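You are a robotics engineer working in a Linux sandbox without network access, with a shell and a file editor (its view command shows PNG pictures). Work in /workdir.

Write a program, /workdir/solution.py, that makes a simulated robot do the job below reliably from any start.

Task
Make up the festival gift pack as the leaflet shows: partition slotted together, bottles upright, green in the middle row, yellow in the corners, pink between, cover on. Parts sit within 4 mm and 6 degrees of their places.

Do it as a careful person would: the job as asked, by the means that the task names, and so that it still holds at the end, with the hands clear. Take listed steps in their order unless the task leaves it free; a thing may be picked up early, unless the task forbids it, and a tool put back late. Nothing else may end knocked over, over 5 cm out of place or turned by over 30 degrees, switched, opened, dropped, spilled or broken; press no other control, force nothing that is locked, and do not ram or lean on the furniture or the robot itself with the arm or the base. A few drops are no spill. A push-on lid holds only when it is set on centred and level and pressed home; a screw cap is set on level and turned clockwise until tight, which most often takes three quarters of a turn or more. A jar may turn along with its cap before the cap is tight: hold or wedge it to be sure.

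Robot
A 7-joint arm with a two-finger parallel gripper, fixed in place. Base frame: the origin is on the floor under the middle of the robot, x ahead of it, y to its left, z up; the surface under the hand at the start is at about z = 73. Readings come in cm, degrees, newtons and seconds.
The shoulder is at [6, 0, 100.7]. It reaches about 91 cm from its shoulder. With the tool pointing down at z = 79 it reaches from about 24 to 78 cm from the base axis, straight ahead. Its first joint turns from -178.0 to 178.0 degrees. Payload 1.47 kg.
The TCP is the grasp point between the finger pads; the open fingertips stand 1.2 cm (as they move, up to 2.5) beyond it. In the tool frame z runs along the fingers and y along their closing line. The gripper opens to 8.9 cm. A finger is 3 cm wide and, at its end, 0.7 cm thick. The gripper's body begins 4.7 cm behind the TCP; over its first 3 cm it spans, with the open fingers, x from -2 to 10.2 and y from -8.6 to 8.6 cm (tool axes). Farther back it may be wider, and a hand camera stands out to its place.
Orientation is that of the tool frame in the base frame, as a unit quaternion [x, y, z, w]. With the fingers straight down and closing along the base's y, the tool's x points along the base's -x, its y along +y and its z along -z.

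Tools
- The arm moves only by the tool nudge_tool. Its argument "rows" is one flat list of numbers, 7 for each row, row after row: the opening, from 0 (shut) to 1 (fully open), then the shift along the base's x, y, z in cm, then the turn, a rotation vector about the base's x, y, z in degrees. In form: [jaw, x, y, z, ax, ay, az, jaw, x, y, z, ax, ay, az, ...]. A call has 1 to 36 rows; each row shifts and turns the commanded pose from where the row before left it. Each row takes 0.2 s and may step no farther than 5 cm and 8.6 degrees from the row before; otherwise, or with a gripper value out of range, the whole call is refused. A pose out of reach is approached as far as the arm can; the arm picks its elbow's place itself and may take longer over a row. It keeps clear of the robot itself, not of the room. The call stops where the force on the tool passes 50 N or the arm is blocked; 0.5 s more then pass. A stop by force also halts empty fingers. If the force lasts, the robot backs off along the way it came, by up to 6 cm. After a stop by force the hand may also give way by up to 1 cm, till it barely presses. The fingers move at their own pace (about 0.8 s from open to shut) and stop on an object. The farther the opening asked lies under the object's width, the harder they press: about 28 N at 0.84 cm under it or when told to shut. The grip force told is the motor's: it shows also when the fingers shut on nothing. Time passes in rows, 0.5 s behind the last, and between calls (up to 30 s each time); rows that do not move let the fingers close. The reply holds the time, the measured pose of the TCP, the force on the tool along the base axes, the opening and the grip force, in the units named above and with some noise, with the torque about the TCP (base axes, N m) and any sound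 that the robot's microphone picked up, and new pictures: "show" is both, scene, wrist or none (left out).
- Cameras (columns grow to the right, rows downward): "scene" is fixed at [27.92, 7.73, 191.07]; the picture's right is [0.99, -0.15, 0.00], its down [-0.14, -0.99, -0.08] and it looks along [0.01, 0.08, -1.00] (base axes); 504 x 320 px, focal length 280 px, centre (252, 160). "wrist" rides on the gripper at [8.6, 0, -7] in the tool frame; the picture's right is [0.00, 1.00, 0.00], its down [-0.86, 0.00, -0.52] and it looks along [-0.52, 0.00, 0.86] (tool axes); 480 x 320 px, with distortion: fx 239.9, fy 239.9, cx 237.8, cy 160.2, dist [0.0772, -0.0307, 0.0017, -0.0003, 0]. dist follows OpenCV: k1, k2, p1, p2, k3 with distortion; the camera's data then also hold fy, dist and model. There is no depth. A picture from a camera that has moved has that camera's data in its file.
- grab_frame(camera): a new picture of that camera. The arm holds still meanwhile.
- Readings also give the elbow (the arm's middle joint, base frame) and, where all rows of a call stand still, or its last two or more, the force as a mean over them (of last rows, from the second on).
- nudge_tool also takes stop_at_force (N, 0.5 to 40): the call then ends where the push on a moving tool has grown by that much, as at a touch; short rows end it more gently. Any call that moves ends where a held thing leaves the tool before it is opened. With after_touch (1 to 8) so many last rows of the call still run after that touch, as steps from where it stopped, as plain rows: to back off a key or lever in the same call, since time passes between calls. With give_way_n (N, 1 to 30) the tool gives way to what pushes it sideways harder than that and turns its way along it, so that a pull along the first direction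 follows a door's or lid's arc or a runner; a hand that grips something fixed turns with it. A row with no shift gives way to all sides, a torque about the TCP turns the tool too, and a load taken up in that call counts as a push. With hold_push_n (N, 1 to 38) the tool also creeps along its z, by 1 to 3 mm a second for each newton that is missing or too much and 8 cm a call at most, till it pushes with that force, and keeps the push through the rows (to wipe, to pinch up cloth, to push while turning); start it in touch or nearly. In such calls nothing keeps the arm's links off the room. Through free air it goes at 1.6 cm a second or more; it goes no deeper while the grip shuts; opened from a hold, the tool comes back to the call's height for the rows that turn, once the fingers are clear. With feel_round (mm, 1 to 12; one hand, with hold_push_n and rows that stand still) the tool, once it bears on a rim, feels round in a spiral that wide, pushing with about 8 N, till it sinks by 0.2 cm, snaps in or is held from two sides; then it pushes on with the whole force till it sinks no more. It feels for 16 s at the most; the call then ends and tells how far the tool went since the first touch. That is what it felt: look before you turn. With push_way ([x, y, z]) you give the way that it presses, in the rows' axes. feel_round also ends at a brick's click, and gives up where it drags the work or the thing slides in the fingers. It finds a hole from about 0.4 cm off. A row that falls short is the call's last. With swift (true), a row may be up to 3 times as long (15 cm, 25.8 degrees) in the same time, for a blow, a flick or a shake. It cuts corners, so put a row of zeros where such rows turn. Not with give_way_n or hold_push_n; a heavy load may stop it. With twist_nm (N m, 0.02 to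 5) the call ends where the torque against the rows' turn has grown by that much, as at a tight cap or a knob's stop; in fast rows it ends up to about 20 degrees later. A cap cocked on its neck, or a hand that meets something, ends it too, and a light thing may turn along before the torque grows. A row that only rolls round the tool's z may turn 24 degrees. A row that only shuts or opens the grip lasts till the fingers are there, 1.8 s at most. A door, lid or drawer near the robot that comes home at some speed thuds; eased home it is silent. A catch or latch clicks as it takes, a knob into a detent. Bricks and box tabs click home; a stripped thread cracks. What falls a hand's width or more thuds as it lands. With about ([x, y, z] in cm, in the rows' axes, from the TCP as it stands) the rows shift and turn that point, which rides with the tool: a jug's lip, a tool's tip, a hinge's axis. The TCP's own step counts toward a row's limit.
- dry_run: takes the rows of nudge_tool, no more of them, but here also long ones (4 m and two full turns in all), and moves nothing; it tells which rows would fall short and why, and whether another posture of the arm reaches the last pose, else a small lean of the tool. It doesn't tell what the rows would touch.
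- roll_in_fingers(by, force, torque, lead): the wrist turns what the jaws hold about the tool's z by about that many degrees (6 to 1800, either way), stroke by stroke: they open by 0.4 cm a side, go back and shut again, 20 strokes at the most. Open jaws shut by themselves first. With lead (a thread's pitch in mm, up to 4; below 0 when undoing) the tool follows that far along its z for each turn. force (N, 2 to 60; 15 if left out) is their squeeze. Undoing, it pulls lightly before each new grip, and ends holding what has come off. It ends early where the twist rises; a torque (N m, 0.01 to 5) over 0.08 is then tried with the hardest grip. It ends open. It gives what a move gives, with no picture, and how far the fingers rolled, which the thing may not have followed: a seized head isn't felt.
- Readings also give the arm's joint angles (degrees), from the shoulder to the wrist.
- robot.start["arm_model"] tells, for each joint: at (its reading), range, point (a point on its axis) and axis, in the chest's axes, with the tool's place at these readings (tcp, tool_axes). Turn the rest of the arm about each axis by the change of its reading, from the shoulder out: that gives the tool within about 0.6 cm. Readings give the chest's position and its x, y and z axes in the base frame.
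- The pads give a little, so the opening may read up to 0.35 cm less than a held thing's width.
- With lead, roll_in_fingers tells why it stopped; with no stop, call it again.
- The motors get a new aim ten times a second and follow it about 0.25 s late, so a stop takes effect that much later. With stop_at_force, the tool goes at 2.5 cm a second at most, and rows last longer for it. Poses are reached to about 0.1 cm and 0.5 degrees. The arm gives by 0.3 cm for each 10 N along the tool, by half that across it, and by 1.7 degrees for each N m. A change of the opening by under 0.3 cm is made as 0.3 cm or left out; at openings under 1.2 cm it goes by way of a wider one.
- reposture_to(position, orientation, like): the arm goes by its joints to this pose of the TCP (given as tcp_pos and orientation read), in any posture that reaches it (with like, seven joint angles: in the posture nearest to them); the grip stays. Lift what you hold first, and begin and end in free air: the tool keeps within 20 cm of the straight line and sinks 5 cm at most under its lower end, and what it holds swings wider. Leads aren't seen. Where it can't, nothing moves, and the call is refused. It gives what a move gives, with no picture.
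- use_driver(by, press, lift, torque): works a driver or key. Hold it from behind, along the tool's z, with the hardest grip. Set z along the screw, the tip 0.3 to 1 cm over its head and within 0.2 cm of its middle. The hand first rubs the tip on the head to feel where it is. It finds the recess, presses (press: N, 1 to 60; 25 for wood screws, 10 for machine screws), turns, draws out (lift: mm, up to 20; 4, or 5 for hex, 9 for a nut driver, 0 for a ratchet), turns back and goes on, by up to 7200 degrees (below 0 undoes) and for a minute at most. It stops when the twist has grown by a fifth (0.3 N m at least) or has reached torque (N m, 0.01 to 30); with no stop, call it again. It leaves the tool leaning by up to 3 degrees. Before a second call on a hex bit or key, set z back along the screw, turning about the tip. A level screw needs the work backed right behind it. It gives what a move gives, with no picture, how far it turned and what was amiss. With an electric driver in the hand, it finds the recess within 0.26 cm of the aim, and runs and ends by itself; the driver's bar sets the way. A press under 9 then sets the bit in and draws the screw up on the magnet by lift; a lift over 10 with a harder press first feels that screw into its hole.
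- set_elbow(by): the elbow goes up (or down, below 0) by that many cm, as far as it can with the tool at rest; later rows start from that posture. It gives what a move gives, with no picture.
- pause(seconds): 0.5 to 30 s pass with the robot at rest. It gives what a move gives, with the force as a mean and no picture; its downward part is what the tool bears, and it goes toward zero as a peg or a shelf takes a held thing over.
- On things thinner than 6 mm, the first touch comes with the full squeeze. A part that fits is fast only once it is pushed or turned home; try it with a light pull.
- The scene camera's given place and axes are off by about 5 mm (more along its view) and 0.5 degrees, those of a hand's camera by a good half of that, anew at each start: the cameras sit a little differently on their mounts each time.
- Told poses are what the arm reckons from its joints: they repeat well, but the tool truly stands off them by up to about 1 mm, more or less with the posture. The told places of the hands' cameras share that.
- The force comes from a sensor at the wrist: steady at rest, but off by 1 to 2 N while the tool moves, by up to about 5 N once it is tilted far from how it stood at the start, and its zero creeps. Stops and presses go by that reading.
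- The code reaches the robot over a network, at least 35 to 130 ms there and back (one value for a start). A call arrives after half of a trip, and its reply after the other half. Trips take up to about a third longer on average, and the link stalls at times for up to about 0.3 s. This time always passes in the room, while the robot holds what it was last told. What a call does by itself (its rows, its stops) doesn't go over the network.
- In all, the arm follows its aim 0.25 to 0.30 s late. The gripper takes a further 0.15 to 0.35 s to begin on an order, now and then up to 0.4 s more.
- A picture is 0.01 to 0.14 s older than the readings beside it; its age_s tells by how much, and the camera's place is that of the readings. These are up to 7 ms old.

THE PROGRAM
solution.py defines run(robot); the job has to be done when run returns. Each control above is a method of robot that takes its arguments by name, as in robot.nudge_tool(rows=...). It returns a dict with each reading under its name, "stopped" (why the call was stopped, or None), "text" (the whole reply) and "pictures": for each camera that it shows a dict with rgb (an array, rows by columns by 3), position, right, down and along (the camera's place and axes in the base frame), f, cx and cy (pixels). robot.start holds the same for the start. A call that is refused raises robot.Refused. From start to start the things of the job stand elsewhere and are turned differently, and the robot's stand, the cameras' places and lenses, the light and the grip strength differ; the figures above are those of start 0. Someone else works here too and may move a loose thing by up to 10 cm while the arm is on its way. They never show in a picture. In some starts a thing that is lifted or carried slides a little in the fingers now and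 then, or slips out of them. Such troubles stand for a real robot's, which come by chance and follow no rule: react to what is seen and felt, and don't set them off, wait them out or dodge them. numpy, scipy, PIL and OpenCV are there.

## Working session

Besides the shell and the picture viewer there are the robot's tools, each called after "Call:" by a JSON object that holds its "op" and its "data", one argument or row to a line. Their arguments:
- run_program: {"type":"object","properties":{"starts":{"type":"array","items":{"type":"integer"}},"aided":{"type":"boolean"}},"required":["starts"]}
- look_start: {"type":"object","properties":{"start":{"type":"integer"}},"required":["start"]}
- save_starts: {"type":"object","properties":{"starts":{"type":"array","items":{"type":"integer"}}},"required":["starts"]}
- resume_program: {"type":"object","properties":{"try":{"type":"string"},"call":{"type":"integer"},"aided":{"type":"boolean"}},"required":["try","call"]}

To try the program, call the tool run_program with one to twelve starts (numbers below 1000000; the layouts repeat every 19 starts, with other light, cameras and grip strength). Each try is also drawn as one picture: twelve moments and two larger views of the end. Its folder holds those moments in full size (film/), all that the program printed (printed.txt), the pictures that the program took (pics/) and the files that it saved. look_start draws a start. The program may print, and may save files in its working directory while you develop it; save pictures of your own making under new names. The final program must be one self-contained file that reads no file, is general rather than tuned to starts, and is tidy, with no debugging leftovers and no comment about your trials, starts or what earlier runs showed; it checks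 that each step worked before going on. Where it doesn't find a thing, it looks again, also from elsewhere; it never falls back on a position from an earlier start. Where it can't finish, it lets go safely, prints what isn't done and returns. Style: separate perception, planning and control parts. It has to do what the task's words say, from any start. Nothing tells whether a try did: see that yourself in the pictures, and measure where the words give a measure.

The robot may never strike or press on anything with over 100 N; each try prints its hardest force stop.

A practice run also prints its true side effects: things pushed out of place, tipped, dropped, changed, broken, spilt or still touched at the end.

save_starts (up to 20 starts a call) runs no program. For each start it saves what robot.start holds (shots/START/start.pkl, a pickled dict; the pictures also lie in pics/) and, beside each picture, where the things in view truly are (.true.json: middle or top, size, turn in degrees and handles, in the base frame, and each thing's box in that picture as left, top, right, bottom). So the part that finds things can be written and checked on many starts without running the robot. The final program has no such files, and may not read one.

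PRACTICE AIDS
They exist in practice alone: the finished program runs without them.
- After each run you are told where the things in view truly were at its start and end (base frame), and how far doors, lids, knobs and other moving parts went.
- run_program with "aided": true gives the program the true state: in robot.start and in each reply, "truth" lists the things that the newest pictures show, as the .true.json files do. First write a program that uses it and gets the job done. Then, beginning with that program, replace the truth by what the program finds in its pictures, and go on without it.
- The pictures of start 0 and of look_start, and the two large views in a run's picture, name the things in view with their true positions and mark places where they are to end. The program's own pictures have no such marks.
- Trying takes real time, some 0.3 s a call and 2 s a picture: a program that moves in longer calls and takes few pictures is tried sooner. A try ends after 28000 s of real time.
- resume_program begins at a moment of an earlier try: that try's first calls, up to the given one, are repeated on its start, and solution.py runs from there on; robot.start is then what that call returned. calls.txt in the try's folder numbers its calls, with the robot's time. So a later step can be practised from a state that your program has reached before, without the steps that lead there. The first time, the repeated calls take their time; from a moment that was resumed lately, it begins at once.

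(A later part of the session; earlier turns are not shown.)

View /workdir/v/a.png

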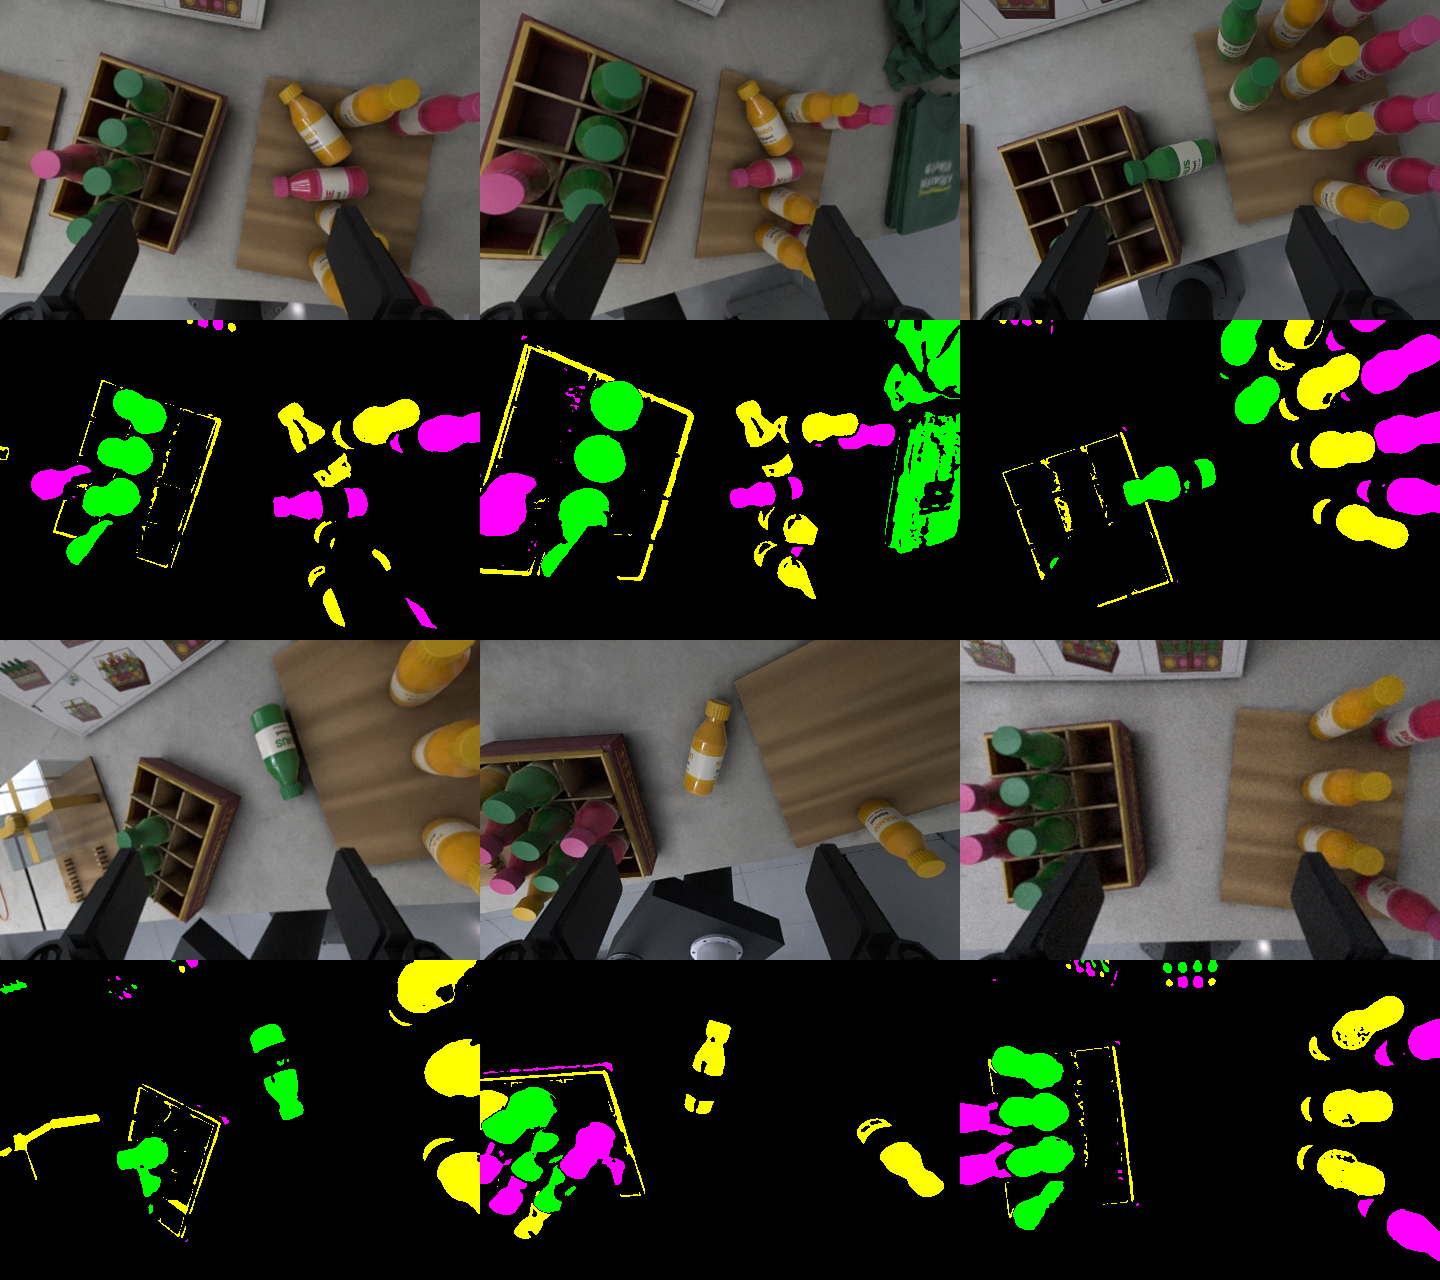

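```bash
cd /workdir; ls; wc -l src/*.py; cat build.sh; cat src/a_head.py
```

```text
L.py
build.sh
cl.py
crop.py
dbg.py
e1.py
e2.py
e3.py
e4.py
e5.py
ed.py
endcheck.py
final.py
g1.py
g2.py
g3.py
lg.py
mont.py
moved.py
moves.py
p1.py
per.py
pics
proto.py
rep.py
replay.py
runs
sheet.py
shots
show.py
solution.py
src
src_v1
src_v2
src_v3a
src_v3b
src_v3pre
start0
states
t0.py
t1.py
t2.py
t20.py
t21.py
t22.py
t23.py
t24.py
t25.py
t26.py
t27.py
t28.py
t29.py
t3.py
t30.py
t31.py
t32.py
t33.py
t34.py
t4.py
t40.py
t41.py
t42.py
t5.py
t50.py
t51.py
t52.py
t53.py
t54.py
t55.py
t56.py
t57.py
t58.py
t6.py
t60.py
t61.py
t62.py
t63.py
t64.py
t65.py
t66.py
t67.py
t7.py
t8.py
t9.py
v
x0.npy
x1.npy
xlib.py
   168 src/a_head.py
   545 src/b_see.py
   169 src/b_stray.py
   434 src/c_plan.py
   756 src/d_ctl.py
    14 src/x_bot.py
     9 src/x_exp.py
    34 src/y_drop.py
    38 src/z_dev.py
  2167 total
#!/bin/bash
# dev build: solution.py with logging.  "./build.sh final": the clean program.  "./build.sh drop SEED [extra.py]": drops parts on purpose
cd /workdir; cat src/a_head.py src/b_see.py src/b_stray.py src/c_plan.py src/d_ctl.py > /tmp/all.py
grep -v '^ *note(' /tmp/all.py > final.py
(cat /tmp/all.py; printf '\n\ndef note(*words):\n    pass\n') > per.py
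if [ "$1" = final ]; then cp final.py solution.py
elif [ "$1" = drop ]; then (cat /tmp/all.py src/y_drop.py $3; echo "SEED = $2"; cat src/z_dev.py) > solution.py
else cat /tmp/all.py src/z_dev.py > solution.py; fi
python -c "import solution, final, per"
"""Makes up the festival gift pack: partition, twelve bottles, cover.

Lengths are in cm, angles in degrees, forces in N. A pose is a 4 x 4 matrix in
the base frame. A part's own frame sits in the middle of its top face, with x
along its length and z up.
"""
import contextlib
import functools
import itertools
import math
from dataclasses import dataclass, replace

import cv2
import numpy as np
from scipy.ndimage import gaussian_filter1d, map_coordinates
from scipy.optimize import least_squares
from scipy.spatial.transform import Rotation

# =============================================================================
# The parts and the hand
# =============================================================================
TABLE_Z = 73.0                  # first guess; the base gives the true height
BOARD = 0.8                     # thickness of the boards that the parts wait on
BOARD_HALF = (13.0, 15.0)       # of the board with the rack and the cover
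RACK_ON_BOARD = 9.4             # from its middle, toward the table's edge
COMB = 1.5                      # height of the rack's teeth

BASE_HEIGHT = 6.0               # the base's frame is level with its gold lip
BASE_DEPTH = 5.2
LIP_HALF = (10.45, 7.8)
LIP_SECTION = np.array([[0, 0], [0, -1.0], [0.3, 0], [0.6, -0.45], [0.6, -1.0]])
LEDGE_DEPTH = 1.0               # the cover stands on the ledge round the lip
PITCH = 5.3                     # from cell to cell

STRIP_COUNT = 5
STRIP_HEIGHT = 6.0
STRIP_THICKNESS = 0.3
STRIP_SPACING = 2.3             # in the rack
STRIP_TOPS = {                  # the stretches of each strip's upper edge
    'long': [(-10.25, -5.8), (-4.8, -0.5), (0.5, 4.8), (5.8, 10.25)],
    'short': [(-7.55, 7.55)],
}
STRIP_LENGTH = {'long': 20.7, 'short': 15.4}
STRIP_SLOTS = {                 # their middles, along the strip and up from its centre
    'long': [(-PITCH, 1.5), (0, 1.5), (PITCH, 1.5)],
    'short': [(-PITCH / 2, -1.5), (PITCH / 2, -1.5)],
}

BOTTLE_COUNT = 12
BOTTLE_HEIGHT = 12.4
CAP_HEIGHT = 1.8
CAP_RADIUS = 1.41               # at the rim of its top
CAP_ROUNDING = 0.1              # how far that rim lies under the top
BOTTLE_PROFILE = ([0, CAP_HEIGHT, 2.2, 5.0, BOTTLE_HEIGHT], [1.5, 1.5, 1.3, 2.25, 2.25])
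COLOURS = ('green', 'pink', 'yellow')

COVER_HEIGHT = 9.0
COVER_HALF = (11.45, 8.8)
RIBBON_HALF_WIDTH = 1.1
KNOB_RADIUS = 1.85
KNOB_HEIGHT = 2.5

FULL_GAP = 8.88
FINGER_HALF_WIDTH = 1.5
FINGER_PROFILE = ([0, 0.85, 0.9, 4.3, 7.1],             # distances from its tip,
                  [0.75, 0.75, 1.42, 1.42, 4.4],        # its thickness there
                  [FINGER_HALF_WIDTH] * 2 + [1.0] * 3)  # and half its width
FINGERTIP = 2.45                # how far nearly shut fingers reach beyond the TCP


# =============================================================================
# Geometry
# =============================================================================
def frame(position=(0, 0, 0), yaw=0.0, turn=None):
    """The pose at a position, turned by yaw about z or by a Rotation."""
    pose = np.eye(4)
    if turn is None:
        turn = Rotation.from_euler('z', yaw, degrees=True)
    pose[:3, :3] = turn.as_matrix()
    pose[:3, 3] = position
    return pose


def small_move(six):
    """The pose for a shift and a rotation vector."""
    return frame(six[:3], turn=Rotation.from_rotvec(six[3:], degrees=True))


def small_moves(sixes):
    """The poses for an array of shifts and rotation vectors."""
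    poses = np.tile(np.eye(4), (len(sixes), 1, 1))
    poses[:, :3, :3] = Rotation.from_rotvec(sixes[:, 3:], degrees=True).as_matrix()
    poses[:, :3, 3] = sixes[:, :3]
    return poses


def rolled(angle):
    """The turn about x."""
    return small_move((0, 0, 0, angle, 0, 0))


def shifted(pose, shift):
    """The pose moved along the base's axes."""
    return frame(shift) @ pose


def raised(pose, height):
    return shifted(pose, (0, 0, height))


def inverse(pose):
    return np.linalg.inv(pose)


def transform(pose, points):
    return np.asarray(points, float) @ pose[:3, :3].T + pose[:3, 3]


def rotation_of(pose):
    return Rotation.from_matrix(pose[:3, :3])


def yaw_of(pose):
    """The yaw, taken from the y axis so that a lean about y doesn't change it."""
    return math.degrees(math.atan2(-pose[0, 1], pose[1, 1]))


def yaw_along(pose):
    """The yaw, taken from the x axis so that a roll about x doesn't change it."""
    return math.degrees(math.atan2(pose[1, 0], pose[0, 0]))


def tilt_of(pose):
    return math.degrees(math.acos(min(1.0, abs(pose[2, 2]))))


def roll_of(pose):
    """How far a pose is turned about its own x axis."""
    return math.degrees(math.atan2(pose[2, 1], pose[2, 2]))


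def wrap(angle, period=360.0):
    return (angle + period / 2) % period - period / 2


def normalised(vectors):
    return vectors / (np.linalg.norm(vectors, axis=-1, keepdims=True) + 1e-9)


def unit(angle):
    """The level unit vector at an angle from x."""
    return np.array([math.cos(math.radians(angle)), math.sin(math.radians(angle)), 0.0])


def nearest_way_round(pose, yaw):
    """The pose of a part whose two ends are alike, named so that its yaw is nearest to the one given."""
    return pose @ frame(yaw=180 * round(wrap(yaw - yaw_of(pose)) / 180))


def levelled(pose):
    return frame(pose[:3, 3], yaw_along(pose))


def apart(a, b):
    """The level distance between two poses."""
    return float(np.linalg.norm(a[:2, 3] - b[:2, 3]))
```

```bash
cd /workdir; cat src/b_see.py
```

```text
# =============================================================================
# Perception: the wrist camera
# =============================================================================
def tool_pose(reply):
    return frame(reply['tcp_pos'], turn=Rotation.from_quat(reply['orientation']))


def camera_axes(picture):
    return Rotation.from_matrix(np.column_stack([picture[k] for k in ('right', 'down', 'along')]))


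def past_bottles(eye, points, bottles):
    """Which lines of sight miss all of the bottles."""
    depths = np.linspace(0, BOTTLE_HEIGHT, 14)
    radii = np.interp(depths, *BOTTLE_PROFILE) + 0.2
    rays = points - eye
    clear = np.ones(len(points), bool)
    for bottle in bottles:
        axis = transform(bottle, np.outer(-depths, [0, 0, 1]))
        share = (axis[:, 2, None] - eye[2]) / np.minimum(rays[:, 2], -0.01)
        miss = np.linalg.norm(eye[:2] + share[..., None] * rays[:, :2] - axis[:, None, :2], axis=2)
        clear &= ~((miss < radii[:, None]) & (share > 0) & (share < 1.02)).any(0)
    return clear


def past_ribbon(eye, points, cover):
    """Which lines of sight miss the ribbon and the knob on the cover's top."""
    eye, points = transform(inverse(cover), eye), transform(inverse(cover), points)
    hits = np.abs(eye[:2] + (points - eye)[:, :2] * eye[2] / np.maximum(eye[2] - points[:, 2:], 0.01))
    return (hits.min(1) > RIBBON_HALF_WIDTH + 0.15) & (np.hypot(*hits.T) > KNOB_RADIUS + 1.0)


class Camera:
    """The wrist camera: its lens, its seat on the hand and its colour balance."""

    def __init__(self, reply):
        picture = reply['pictures']['wrist']
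        self.height, self.width = picture['rgb'].shape[:2]
        self.focal = np.array([picture['f'], picture.get('fy', picture['f'])], float)
        self.centre = np.array([picture['cx'], picture['cy']], float) - 0.5
        self.distortion = np.array(picture.get('dist', np.zeros(5)), float)
        self.told_mount = inverse(tool_pose(reply)) @ frame(picture['position'], turn=camera_axes(picture))
        self.correction = np.zeros(6)
        self.gain = np.ones(3)
        self.balance([picture['rgb']])

    @property
    def mount(self):
        return self.told_mount @ small_move(self.correction)

    def balance(self, images):
        """Sets the gains so that the room's greys come out as an even 0.5."""
        pixels = np.vstack([cv2.blur(image, (5, 5))[::4, ::4].reshape(-1, 3) for image in images]).astype(float)
        pixels = pixels[pixels.sum(1) >= np.median(pixels.sum(1))] + 1
        tint = np.log(pixels / pixels.mean(1, keepdims=True))
        off_grey = np.abs(tint - np.median(tint, 0)).sum(1)
        self.gain = 0.5 / np.median(pixels[off_grey <= np.median(off_grey)], 0)

    def pixels(self, points):
        """Where points, given in the camera's frame, fall in the picture."""
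        depth = np.maximum(points[..., 2], 1e-3)
        x, y = np.clip(points[..., 0] / depth, -1.4, 1.4), np.clip(points[..., 1] / depth, -1.1, 1.1)
        k1, k2, p1, p2, k3 = self.distortion
        r2 = x * x + y * y
        radial = 1 + r2 * (k1 + r2 * (k2 + r2 * k3))
        bent = np.stack([x * radial + 2 * p1 * x * y + p2 * (r2 + 2 * x * x),
                         y * radial + p1 * (r2 + 2 * y * y) + 2 * p2 * x * y], -1)
        return bent * self.focal + self.centre


class View:
    """One wrist picture with the pose that it was taken from."""

    def __init__(self, camera, reply):
        picture = reply['pictures']['wrist']
        self.camera = camera
        self.raw = picture['rgb']
        self.gap = reply['finger_gap']
        self.tool = frame(reply['tcp_pos'], turn=camera_axes(picture) * rotation_of(camera.told_mount).inv())
        self.bottles = []       # poses of the bottles that may be in the line of sight
        self.cover = None       # pose of the cover, if the view goes through it

    @property
    def rgb(self):
        return (self.raw * self.camera.gain).astype(np.float32)

    @property
    def eye(self):
        return self.tool @ self.camera.mount

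    def project(self, points):
        return self.camera.pixels(transform(inverse(self.eye), points))

    def rays(self, pixels):
        """The lines of sight through pixels, in the base's axes."""
        camera = self.camera
        flat = cv2.undistortPoints(((pixels - camera.centre) / camera.focal).reshape(-1, 1, 2), np.eye(3), camera.distortion)
        return np.insert(flat.reshape(pixels.shape), 2, 1, axis=-1) @ self.eye[:3, :3].T

    def clear_pixels(self):
        """The mask of the pixels that show the room and not the fingers."""
        mask = np.zeros(self.raw.shape[:2], np.uint8)
        mask[2:-2, 2:-2] = 1
        inner = self.gap / 2 - 0.15
        tip = np.interp(self.gap, [4.0, FULL_GAP], [FINGERTIP, 1.2]) + 0.15
        to_camera = inverse(self.camera.mount)
        for side in (1, -1):
            for levels in (((tip, 1.1), (tip - 3.5, 1.7)), ((tip - 3.5, 1.9), (-5.0, 4.5))):
                corners = [(x, side * y, z) for z, thick in levels for x in (-1.7, 1.7) for y in (inner, inner + thick)]
                hull = cv2.convexHull(self.camera.pixels(transform(to_camera, corners)).astype(np.int32))
                cv2.fillConvexPoly(mask, hull, 0)
        return mask

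    def sees(self, points):
        """Which points are in the picture and hidden by nothing that is known."""
        uv = self.project(points)
        seen = map_coordinates(self.clear_pixels(), [uv[:, 1], uv[:, 0]], order=0) > 0
        seen &= past_bottles(self.eye[:3, 3], points, self.bottles)
        if self.cover is not None:
            seen &= past_ribbon(self.eye[:3, 3], points, self.cover)
        return seen

    def plan(self, plane, half, step):
        """The picture laid out on a plane's x-y rectangle, and the mask of what it covers."""
        xs, ys = (np.arange(-round(h / step), round(h / step) + 1) * step for h in half)
        grid = np.stack([*np.meshgrid(xs, ys), np.zeros((len(ys), len(xs)))], -1)
        u, v = np.moveaxis(self.project(transform(plane, grid)).astype(np.float32), -1, 0)
        image = cv2.remap(self.rgb, u, v, cv2.INTER_LINEAR, borderMode=cv2.BORDER_REPLICATE)
        return image, cv2.remap(self.clear_pixels(), u, v, cv2.INTER_NEAREST) > 0

    def footprint(self, z):
        """A level plane and half sizes that take in most of what the picture shows at a height."""
        eye = self.eye
        height = eye[2, 3] - z
        rays = np.array([[x, y, 1] for x in (-1, 1) for y in (-0.67, 0.67)]) @ eye[:3, :3].T
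        plane = frame((*eye[:2, 3], z), yaw_of(self.tool))
        corners = (rays * height / np.maximum(-rays[:, 2:], 0.6)) @ plane[:3, :3]
        low, high = corners.min(0)[:2], corners.max(0)[:2]
        return plane @ frame((*(low + high) / 2, 0)), (high - low) / 2


# =============================================================================
# Perception: fitting a part's outline to the edges in the pictures
# =============================================================================
def brightness(rgb):
    return rgb.mean(-1)


def goldness(rgb):
    return rgb[..., 1] - rgb[..., 2]


def yellowness(rgb):
    return (rgb[..., 0] + rgb[..., 1]) / 2 - rgb[..., 2]


@dataclass
class Edges:
    """Points on a part's outline, with the outward normal and the tangent at each."""
    points: np.ndarray
    normals: np.ndarray
    tangents: np.ndarray

    @staticmethod
    def level(rows):
        points, normals = (np.array(column, float) for column in zip(*rows))
        return Edges(points, normals, np.cross(normals, [0, 0, 1]))

    def only(self, chosen):
        return Edges(self.points[chosen], self.normals[chosen], self.tangents[chosen])


@dataclass
class BaseShape:
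    """Both outlines of the gold lip, as far as the packed bottles leave them in sight."""
    bottles: list

    @staticmethod
    def feature(rgb):
        return goldness(rgb)

    def edges(self, eye):
        rows = []
        for side in range(4):
            out, along = unit(90 * side), unit(90 * side + 90)
            half, length = LIP_HALF[side % 2], LIP_HALF[1 - side % 2]
            section = LIP_SECTION + [half, 0]
            slopes = (section[:, 0] - eye @ out) / (eye[2] - section[:, 1])
            for (reach, z), sign in ((section[slopes.argmax()], 1), (section[slopes.argmin()], -1)):
                for t in np.arange(-length + 0.7, length - 0.6, 0.5):
                    at_rib = side % 2 == 0 and abs(abs(t) - PITCH / 2) < 1.3
                    if not (at_rib and sign < 0):
                        rows.append((out * reach + along * t + [0, 0, z], out * sign))
        edges = Edges.level(rows)
        return edges.only(past_bottles(eye, edges.points, self.bottles))


class CoverShape:
    """The ribbon's cross on the cover's top."""

    @staticmethod
    def feature(rgb):
        return yellowness(rgb)

    @staticmethod
    def edges(eye):
        rows = []
        for arm in range(4):
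            out, across = unit(90 * arm), unit(90 * arm + 90)
            for t in np.arange(3.0, COVER_HALF[arm % 2] - 0.4, 0.4):
                rows += [(out * t + across * side * RIBBON_HALF_WIDTH, across * side) for side in (1, -1)]
            if eye @ out < COVER_HALF[arm % 2] - 1.0:
                rows += [(out * COVER_HALF[arm % 2] + across * t, out) for t in (-0.6, -0.2, 0.2, 0.6)]
        return Edges.level(rows)


@dataclass
class StripShape:
    """The bright upper edge of a strip."""
    kind: str

    @staticmethod
    def feature(rgb):
        return brightness(rgb)

    def edges(self, eye):
        rows = []
        for start, end in STRIP_TOPS[self.kind]:
            for x in np.arange(start + 0.3, end - 0.2, 0.4):
                rows += [((x, side * STRIP_THICKNESS / 2, 0), (0, side, 0)) for side in (1, -1)]
            for y in (-0.05, 0, 0.05):
                rows += [((start, y, 0), (-1, 0, 0)), ((end, y, 0), (1, 0, 0))]
        return Edges.level(rows)


@dataclass
class CapShape:
    """The rim of a cap's top, or those of several caps."""
    centres: tuple = ((0, 0, 0),)

    @staticmethod
    def feature(rgb):
        return rgb

    def edges(self, eye):
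        return Edges.level([(centre + CAP_RADIUS * unit(angle) - [0, 0, CAP_ROUNDING], unit(angle))
                            for centre in self.centres for angle in range(0, 360, 6)])


@dataclass
class Trace:
    """Where a picture shows the edges that a pose predicts."""
    view: View
    sought: Edges               # in the part's frame
    found: Edges
    pixels: np.ndarray
    across: np.ndarray          # unit normals in the picture

    def errors(self, pose):
        return ((self.view.project(transform(pose, self.found.points)) - self.pixels) * self.across).sum(1)


def sample(image, uv):
    """A grey or colour image's values between its pixels."""
    if image.ndim == 3:
        return np.stack([sample(channel, uv) for channel in np.moveaxis(image, -1, 0)], -1)
    return map_coordinates(image, [uv[..., 1], uv[..., 0]], order=1, mode='nearest')


def trace(view, shape, pose, reach):
    """Seeks, within reach of each outline point, where the shape's feature falls off or its own colour ends."""
    eye = view.eye[:3, 3]
    edges = shape.edges(transform(inverse(pose), eye))
    edges = edges.only(view.sees(transform(pose, edges.points)))
    points = edges.points
    if not len(points):
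        return Trace(view, edges, edges, np.zeros((0, 2)), np.zeros((0, 2)))
    uv, ahead, outside = (view.project(transform(pose, points + 0.05 * d)) for d in (0, edges.tangents, edges.normals))
    across = (ahead - uv)[:, ::-1] * [1, -1]
    across *= np.sign(((outside - uv) * across).sum(1))[:, None] / (np.linalg.norm(across, axis=1)[:, None] + 1e-9)
    limit = np.maximum(1.5, reach * view.camera.focal[0] / np.linalg.norm(transform(pose, points) - eye, axis=1))
    steps = np.arange(-limit.max() - 2.5, limit.max() + 2.6, 0.25)
    line = uv[:, None] + steps[None, :, None] * across[:, None]
    feature = shape.feature(view.rgb)
    beside = across[:, None, ::-1] * [0.7, -0.7]
    profile = np.mean([sample(feature, line + k * beside) for k in (-1, 0, 1)], 0)
    if profile.ndim == 3:
        inside = profile[:, :4].mean(1, keepdims=True)
        change = np.linalg.norm(profile - inside, axis=2) / (np.linalg.norm(inside, axis=2) + 0.05)
        profile = -0.5 * np.tanh(change / 0.5)
    fall = -4 * gaussian_filter1d(profile, 2.5, axis=1, order=1)
    best = np.where(np.abs(steps) <= limit[:, None], fall, -1).argmax(1)
    before, peak, after = (fall[np.arange(len(best)), best + k] for k in (-1, 0, 1))
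    found = (peak > 0.008) & (peak >= before) & (peak >= after)
    offset = steps[best] + 0.125 * (before - after) / np.minimum(before - 2 * peak + after, -1e-9)
    return Trace(view, edges, edges.only(found), (uv + offset[:, None] * across)[found], across[found])


@dataclass
class Fit:
    """A fitted pose and how well the pictures bear it out."""
    pose: np.ndarray
    support: float              # the share of the outline in sight that lies on an edge, in x or y, whichever is worse
    matches: int
    doubt: np.ndarray           # the standard error of each of the six coordinates

    def holds(self, support=0.55, matches=25):
        return self.support > support and self.matches > matches


def fit(views, shape, pose, slack, reaches=(0.6, 0.3, 0.15)):
    """Moves a pose onto the edges; slack tells how free each of its own six coordinates is."""
    slack = np.array(slack, float)
    free = slack > 0
    move = np.zeros(6)

    def moved(values):
        move[free] = values
        return pose @ small_move(move)

    def errors(values):
        return np.hstack([t.errors(moved(values)) for t in traces] + [0.3 * values / slack[free]])

    values = np.zeros(free.sum())
    for reach in reaches:
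        traces = [trace(view, shape, moved(values), reach) for view in views]
        result = least_squares(errors, values, loss='cauchy', f_scale=max(0.5, 2.5 * reach), x_scale=slack[free])
        values = result.x
    matched = np.vstack([t.found.normals for t in traces])[np.abs(result.fun[:-len(values)]) < 0.9, :2]
    sought = np.vstack([t.sought.normals for t in traces])[:, :2]
    support = ((matched ** 2).sum(0) + 1) / ((sought ** 2).sum(0) + 1)
    doubt = np.zeros(6)
    doubt[free] = 0.5 * np.sqrt(np.diag(np.linalg.inv(result.jac.T @ result.jac + np.diag(0.25 / slack[free] ** 2))))
    return Fit(moved(values), support[free[:2]].min(), len(matched), doubt)


def calibrate(camera, views, base):
    """Finds the camera's true seat, and the base's pose, from views all round the empty base."""
    shape = BaseShape([])

    def apply(values):
        camera.correction = values[:6]
        return base @ frame(values[6:9], values[9])

    def errors(values):
        pose = apply(values)
        return np.hstack([t.errors(pose) for t in traces] + [0.75 * values[:6]])

    values = np.r_[camera.correction, np.zeros(4)]
    own = [fit([view], shape, base, (1, 1, 1, 0.5, 0.5, 2), (1.0, 0.5, 0.25)) for view in views]
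    traces = [trace(view, shape, f.pose, 0.15) for view, f in zip(views, own) if f.support > 0.5]
    for scale in (3.0, 0.5):
        values = least_squares(errors, values, loss='cauchy', f_scale=scale).x
    return fit(views, shape, apply(values), (1, 1, 1, 0, 0, 2), (0.15,))


# =============================================================================
# Perception: finding the parts
# =============================================================================
def top_hat(image, size):
    """What stands out as narrower than size pixels."""
    kernel = cv2.getStructuringElement(cv2.MORPH_ELLIPSE, (int(size) | 1, int(size) | 1))
    return cv2.morphologyEx(image, cv2.MORPH_TOPHAT, kernel)


def stencil(pattern, radius, step, yaw):
    """A matched filter, turned by yaw, for a pattern that gives (weight, region) pairs over x and y."""
    ticks = np.arange(-round(radius / step), round(radius / step) + 1) * step
    u, v = np.meshgrid(ticks, ticks)
    c, s = unit(yaw)[:2]
    return sum(weight * region / region.sum() for weight, region in pattern(c * u + s * v, c * v - s * u))


def match(image, plane, step, pattern, radius, yaws, count=1, spacing=3.0):
    """The best places of a pattern in a plan, as (score, pose), best first."""
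    scores = np.array([cv2.filter2D(image, -1, stencil(pattern, radius, step, yaw), borderType=cv2.BORDER_CONSTANT)
                       for yaw in yaws])
    best, turn = scores.max(0), scores.argmax(0)
    return [(score, plane @ frame((x, y, 0), yaws[turn[row, column]]))
            for score, x, y, row, column in peaks(best, step, count, spacing)]


def peaks(score, step, count, spacing):
    """The highest points of a score map, as (score, x, y, row, column)."""
    score, found = score.astype(np.float32), []
    for _ in range(count):
        _, value, _, (column, row) = cv2.minMaxLoc(score)
        found.append((value, (column - score.shape[1] // 2) * step, (row - score.shape[0] // 2) * step, row, column))
        cv2.circle(score, (column, row), round(spacing / step), -1.0, -1)
    return found


def lip_pattern(x, y):
    outside = np.maximum(np.abs(x) - LIP_HALF[0], np.abs(y) - LIP_HALF[1]) - 0.3
    return [(1, np.abs(outside) < 0.35), (-1, np.abs(np.abs(outside) - 1.1) < 0.3)]


def ribbon_pattern(x, y):
    x, y = np.abs(x), np.abs(y)
    off = np.minimum(x, y)
    within = (x < COVER_HALF[0]) & (y < COVER_HALF[1])
    beyond = ~within & (x < COVER_HALF[0] + 2.5) & (y < COVER_HALF[1] + 2.5) & (off < RIBBON_HALF_WIDTH)
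    return [(1, within & (off < RIBBON_HALF_WIDTH)), (-0.8, within & (off > 1.4) & (off < 2.4)), (-0.2, beyond)]


def rack_pattern(x, y):
    off = np.abs(wrap(y, STRIP_SPACING))
    within = (np.abs(x) < 7.5) & (np.abs(y) < 2.5 * STRIP_SPACING)
    return [(1, within & (off < 0.25)), (-1, within & (off > 0.55))]


def strip_pattern(kind):
    end = STRIP_TOPS[kind][-1][1]

    def pattern(x, y):
        on_top = np.any([(x > low) & (x < high) for low, high in STRIP_TOPS[kind]], 0)
        on_line = np.abs(y) < STRIP_THICKNESS / 2
        beside = on_top & (np.abs(np.abs(y) - 0.5) < 0.15)
        past = [(-0.6, on_line & (side * x > end + 0.3) & (side * x < end + 2.0)) for side in (1, -1)]
        return [(1, on_line & on_top), (-1, beside)] + past
    return pattern


def find_base(view, z, yaw=0.0, bottles=()):
    """The base anywhere in a view, its lip at about height z and its ends nearest to yaw, or None."""
    step = 0.3
    plane, half = view.footprint(z)
    image, known = view.plan(plane, half, step)
    red, green, blue = np.moveaxis(cv2.GaussianBlur(image, (0, 0), 1.0), -1, 0)
    maroon = cv2.dilate(((red > 1.35 * green) & (blue > 0.85 * green)).astype(np.uint8), np.ones((7, 7), np.uint8))
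    lip = np.clip(top_hat(goldness(image), 1.6 / step) / 0.12, 0, 1) * maroon * known
    for score, pose in match(lip, plane, step, lip_pattern, 15.0, np.arange(0, 180, 3.0), count=2):
        if score > 0.12:
            found = fit([view], BaseShape(bottles), nearest_way_round(pose, yaw), (1, 1, 0.5, 0, 0, 3), (0.8, 0.4, 0.15))
            if found.holds(matches=50) and found.doubt[:2].max() < 0.05:
                return found
    return None


def find_cover(view, z):
    """The cover anywhere in a view, its top at about height z, or None."""
    step = 0.3
    plane, half = view.footprint(z)
    image, known = view.plan(plane, half, step)
    ribbon = np.clip(top_hat(goldness(image), 4.0 / step) / 0.15, 0, 1) * known
    for score, pose in match(ribbon, plane, step, ribbon_pattern, 14.5, np.arange(0, 180, 3.0), count=2):
        if score > 0.25:
            fits = [fit([view], CoverShape, pose @ frame(yaw=turn), (1, 1, 0.5, 0, 0, 3), (0.8, 0.4, 0.15))
                    for turn in (0, 90)]
            found = max(fits, key=lambda f: f.support)
            if found.holds(0.65, 70):
                return found
    return None


def strip_ridges(image, known, step):
    """How much each point of a plan looks like the narrow tan edge of a strip."""
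    red, green, blue = np.moveaxis(cv2.GaussianBlur(image, (0, 0), 0.1 / step), -1, 0)
    tan = (red > 1.12 * blue) & (green > 1.03 * blue) & (red > green) & (red < 1.5 * green)
    grey = (red < 1.1 * blue) & (red > 0.25)
    return np.clip(top_hat(brightness(image) * np.where(grey, 0.5, 1).astype(np.float32), 0.9 / step) / 0.12, 0, 1) * tan * known


def find_rack(view, z):
    """The pose of the middle of the row of strips in a view, as (score, pose), or None."""
    step = 0.2
    plane, half = view.footprint(z)
    ridges = strip_ridges(*view.plan(plane, half, step), step)
    (score, pose), = match(ridges, plane, step, rack_pattern, 9.6, np.arange(0, 180, 3.0))
    return (score, pose) if score > 0.5 else None


def find_strips(view, near, half, turn):
    """The standing strips round a pose, turned from it by up to turn, as (kind, pose)."""
    step = 0.1
    ridges = strip_ridges(*view.plan(near, np.add(half, 12.5), step), step)
    yaws = np.arange(-turn, turn + 0.1, 1.5)
    guesses = [(score, kind, pose) for kind in STRIP_TOPS
               for score, pose in match(ridges, near, step, strip_pattern(kind), 12.5, yaws, count=12, spacing=1.5)]
    strips = []
    for score, kind, pose in sorted(guesses, key=lambda guess: -guess[0]):
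        offsets = [transform(inverse(other), pose[:3, 3]) for _, other in strips]
        if score > 0.3 and not any(abs(y) < 0.9 and abs(x) < 15 for x, y, _ in offsets):
            strips.append((kind, pose))
    return strips


def colour_masks(rgb):
    """Where an image has each of the bottles' colours, in the order of COLOURS."""
    red, green, blue = np.moveaxis(rgb, -1, 0)
    return np.array([(green > 1.2 * red) & (green > 1.1 * blue),
                     (red > 1.3 * green) & (blue > 1.1 * green),
                     (green > 1.85 * blue) & (red > green) & (red < 1.5 * green)]) & (rgb.max(-1) > 0.12)


def cap_scores(view, plane, half, step):
    """For each point of a plan, how well a plain disc of a cap's size fits there: a map for each colour."""
    image, known = view.plan(plane, half, step)
    image = cv2.GaussianBlur(image, (0, 0), 0.08 / step)
    size = round(1.4 / step) | 1
    middle = cv2.blur(image, (size, size))
    level = np.linalg.norm(middle, axis=-1) + 0.05

    def difference(offset):
        shift = np.float32([[1, 0, -offset[0] / step], [0, 1, -offset[1] / step]])
        there = cv2.warpAffine(image, shift, known.shape[::-1], borderMode=cv2.BORDER_REPLICATE)
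        return np.linalg.norm(there - middle, axis=-1) / level

    def evidence(out):
        inside, outside = difference(out * (CAP_RADIUS - 0.42)), difference(out * (CAP_RADIUS + 0.33))
        return np.clip(outside / 0.15, 0, 1) - np.clip(inside / 0.2 - 0.4, 0, 1)

    whole = cv2.erode(known.astype(np.uint8), np.ones((2 * size, 2 * size), np.uint8))
    return np.mean([evidence(unit(angle)) for angle in range(0, 360, 20)], 0) * whole * colour_masks(middle)


def find_caps(views, plane, half):
    """The caps near a plane's height, as (colour, Fit). Of several views, at least two have to show each."""
    step = 0.15
    maps = [cap_scores(view, plane, half, step) for view in views]
    slack = (1, 1, 0.5 if len(views) > 1 else 0, 0, 0, 0)
    caps = []
    for colour, scores in zip(COLOURS, zip(*maps)):
        widened = [(cv2.dilate(score, np.ones((5, 5), np.uint8)) + score) / 2 for score in scores]
        for score, x, y, _, _ in peaks(np.sort(widened, 0)[-2:].min(0), step, 8, 2.5):
            if score > 0.6:
                found = fit(views, CapShape(), plane @ frame((x, y, 0)), slack, (0.3, 0.15))
                if found.holds():
                    caps.append((colour, found))
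    return caps


def fit_cap(views, guess):
    """The best fit of one cap, from starts all round a guess."""
    starts = [guess] + [shifted(guess, 0.5 * unit(angle)) for angle in range(0, 360, 60)]
    return max((fit(views, CapShape(), start, (0.5, 0.5, 0.5, 0, 0, 0), (0.4, 0.2, 0.1)) for start in starts),
               key=lambda found: found.support)


def colour_at(view, pose):
    """Which of the bottles' colours a view shows at a pose, or None."""
    masks = colour_masks(view.plan(pose, (0.6, 0.6), 0.15)[0].mean((0, 1)))
    return COLOURS[masks.argmax()] if masks.any() else None
```

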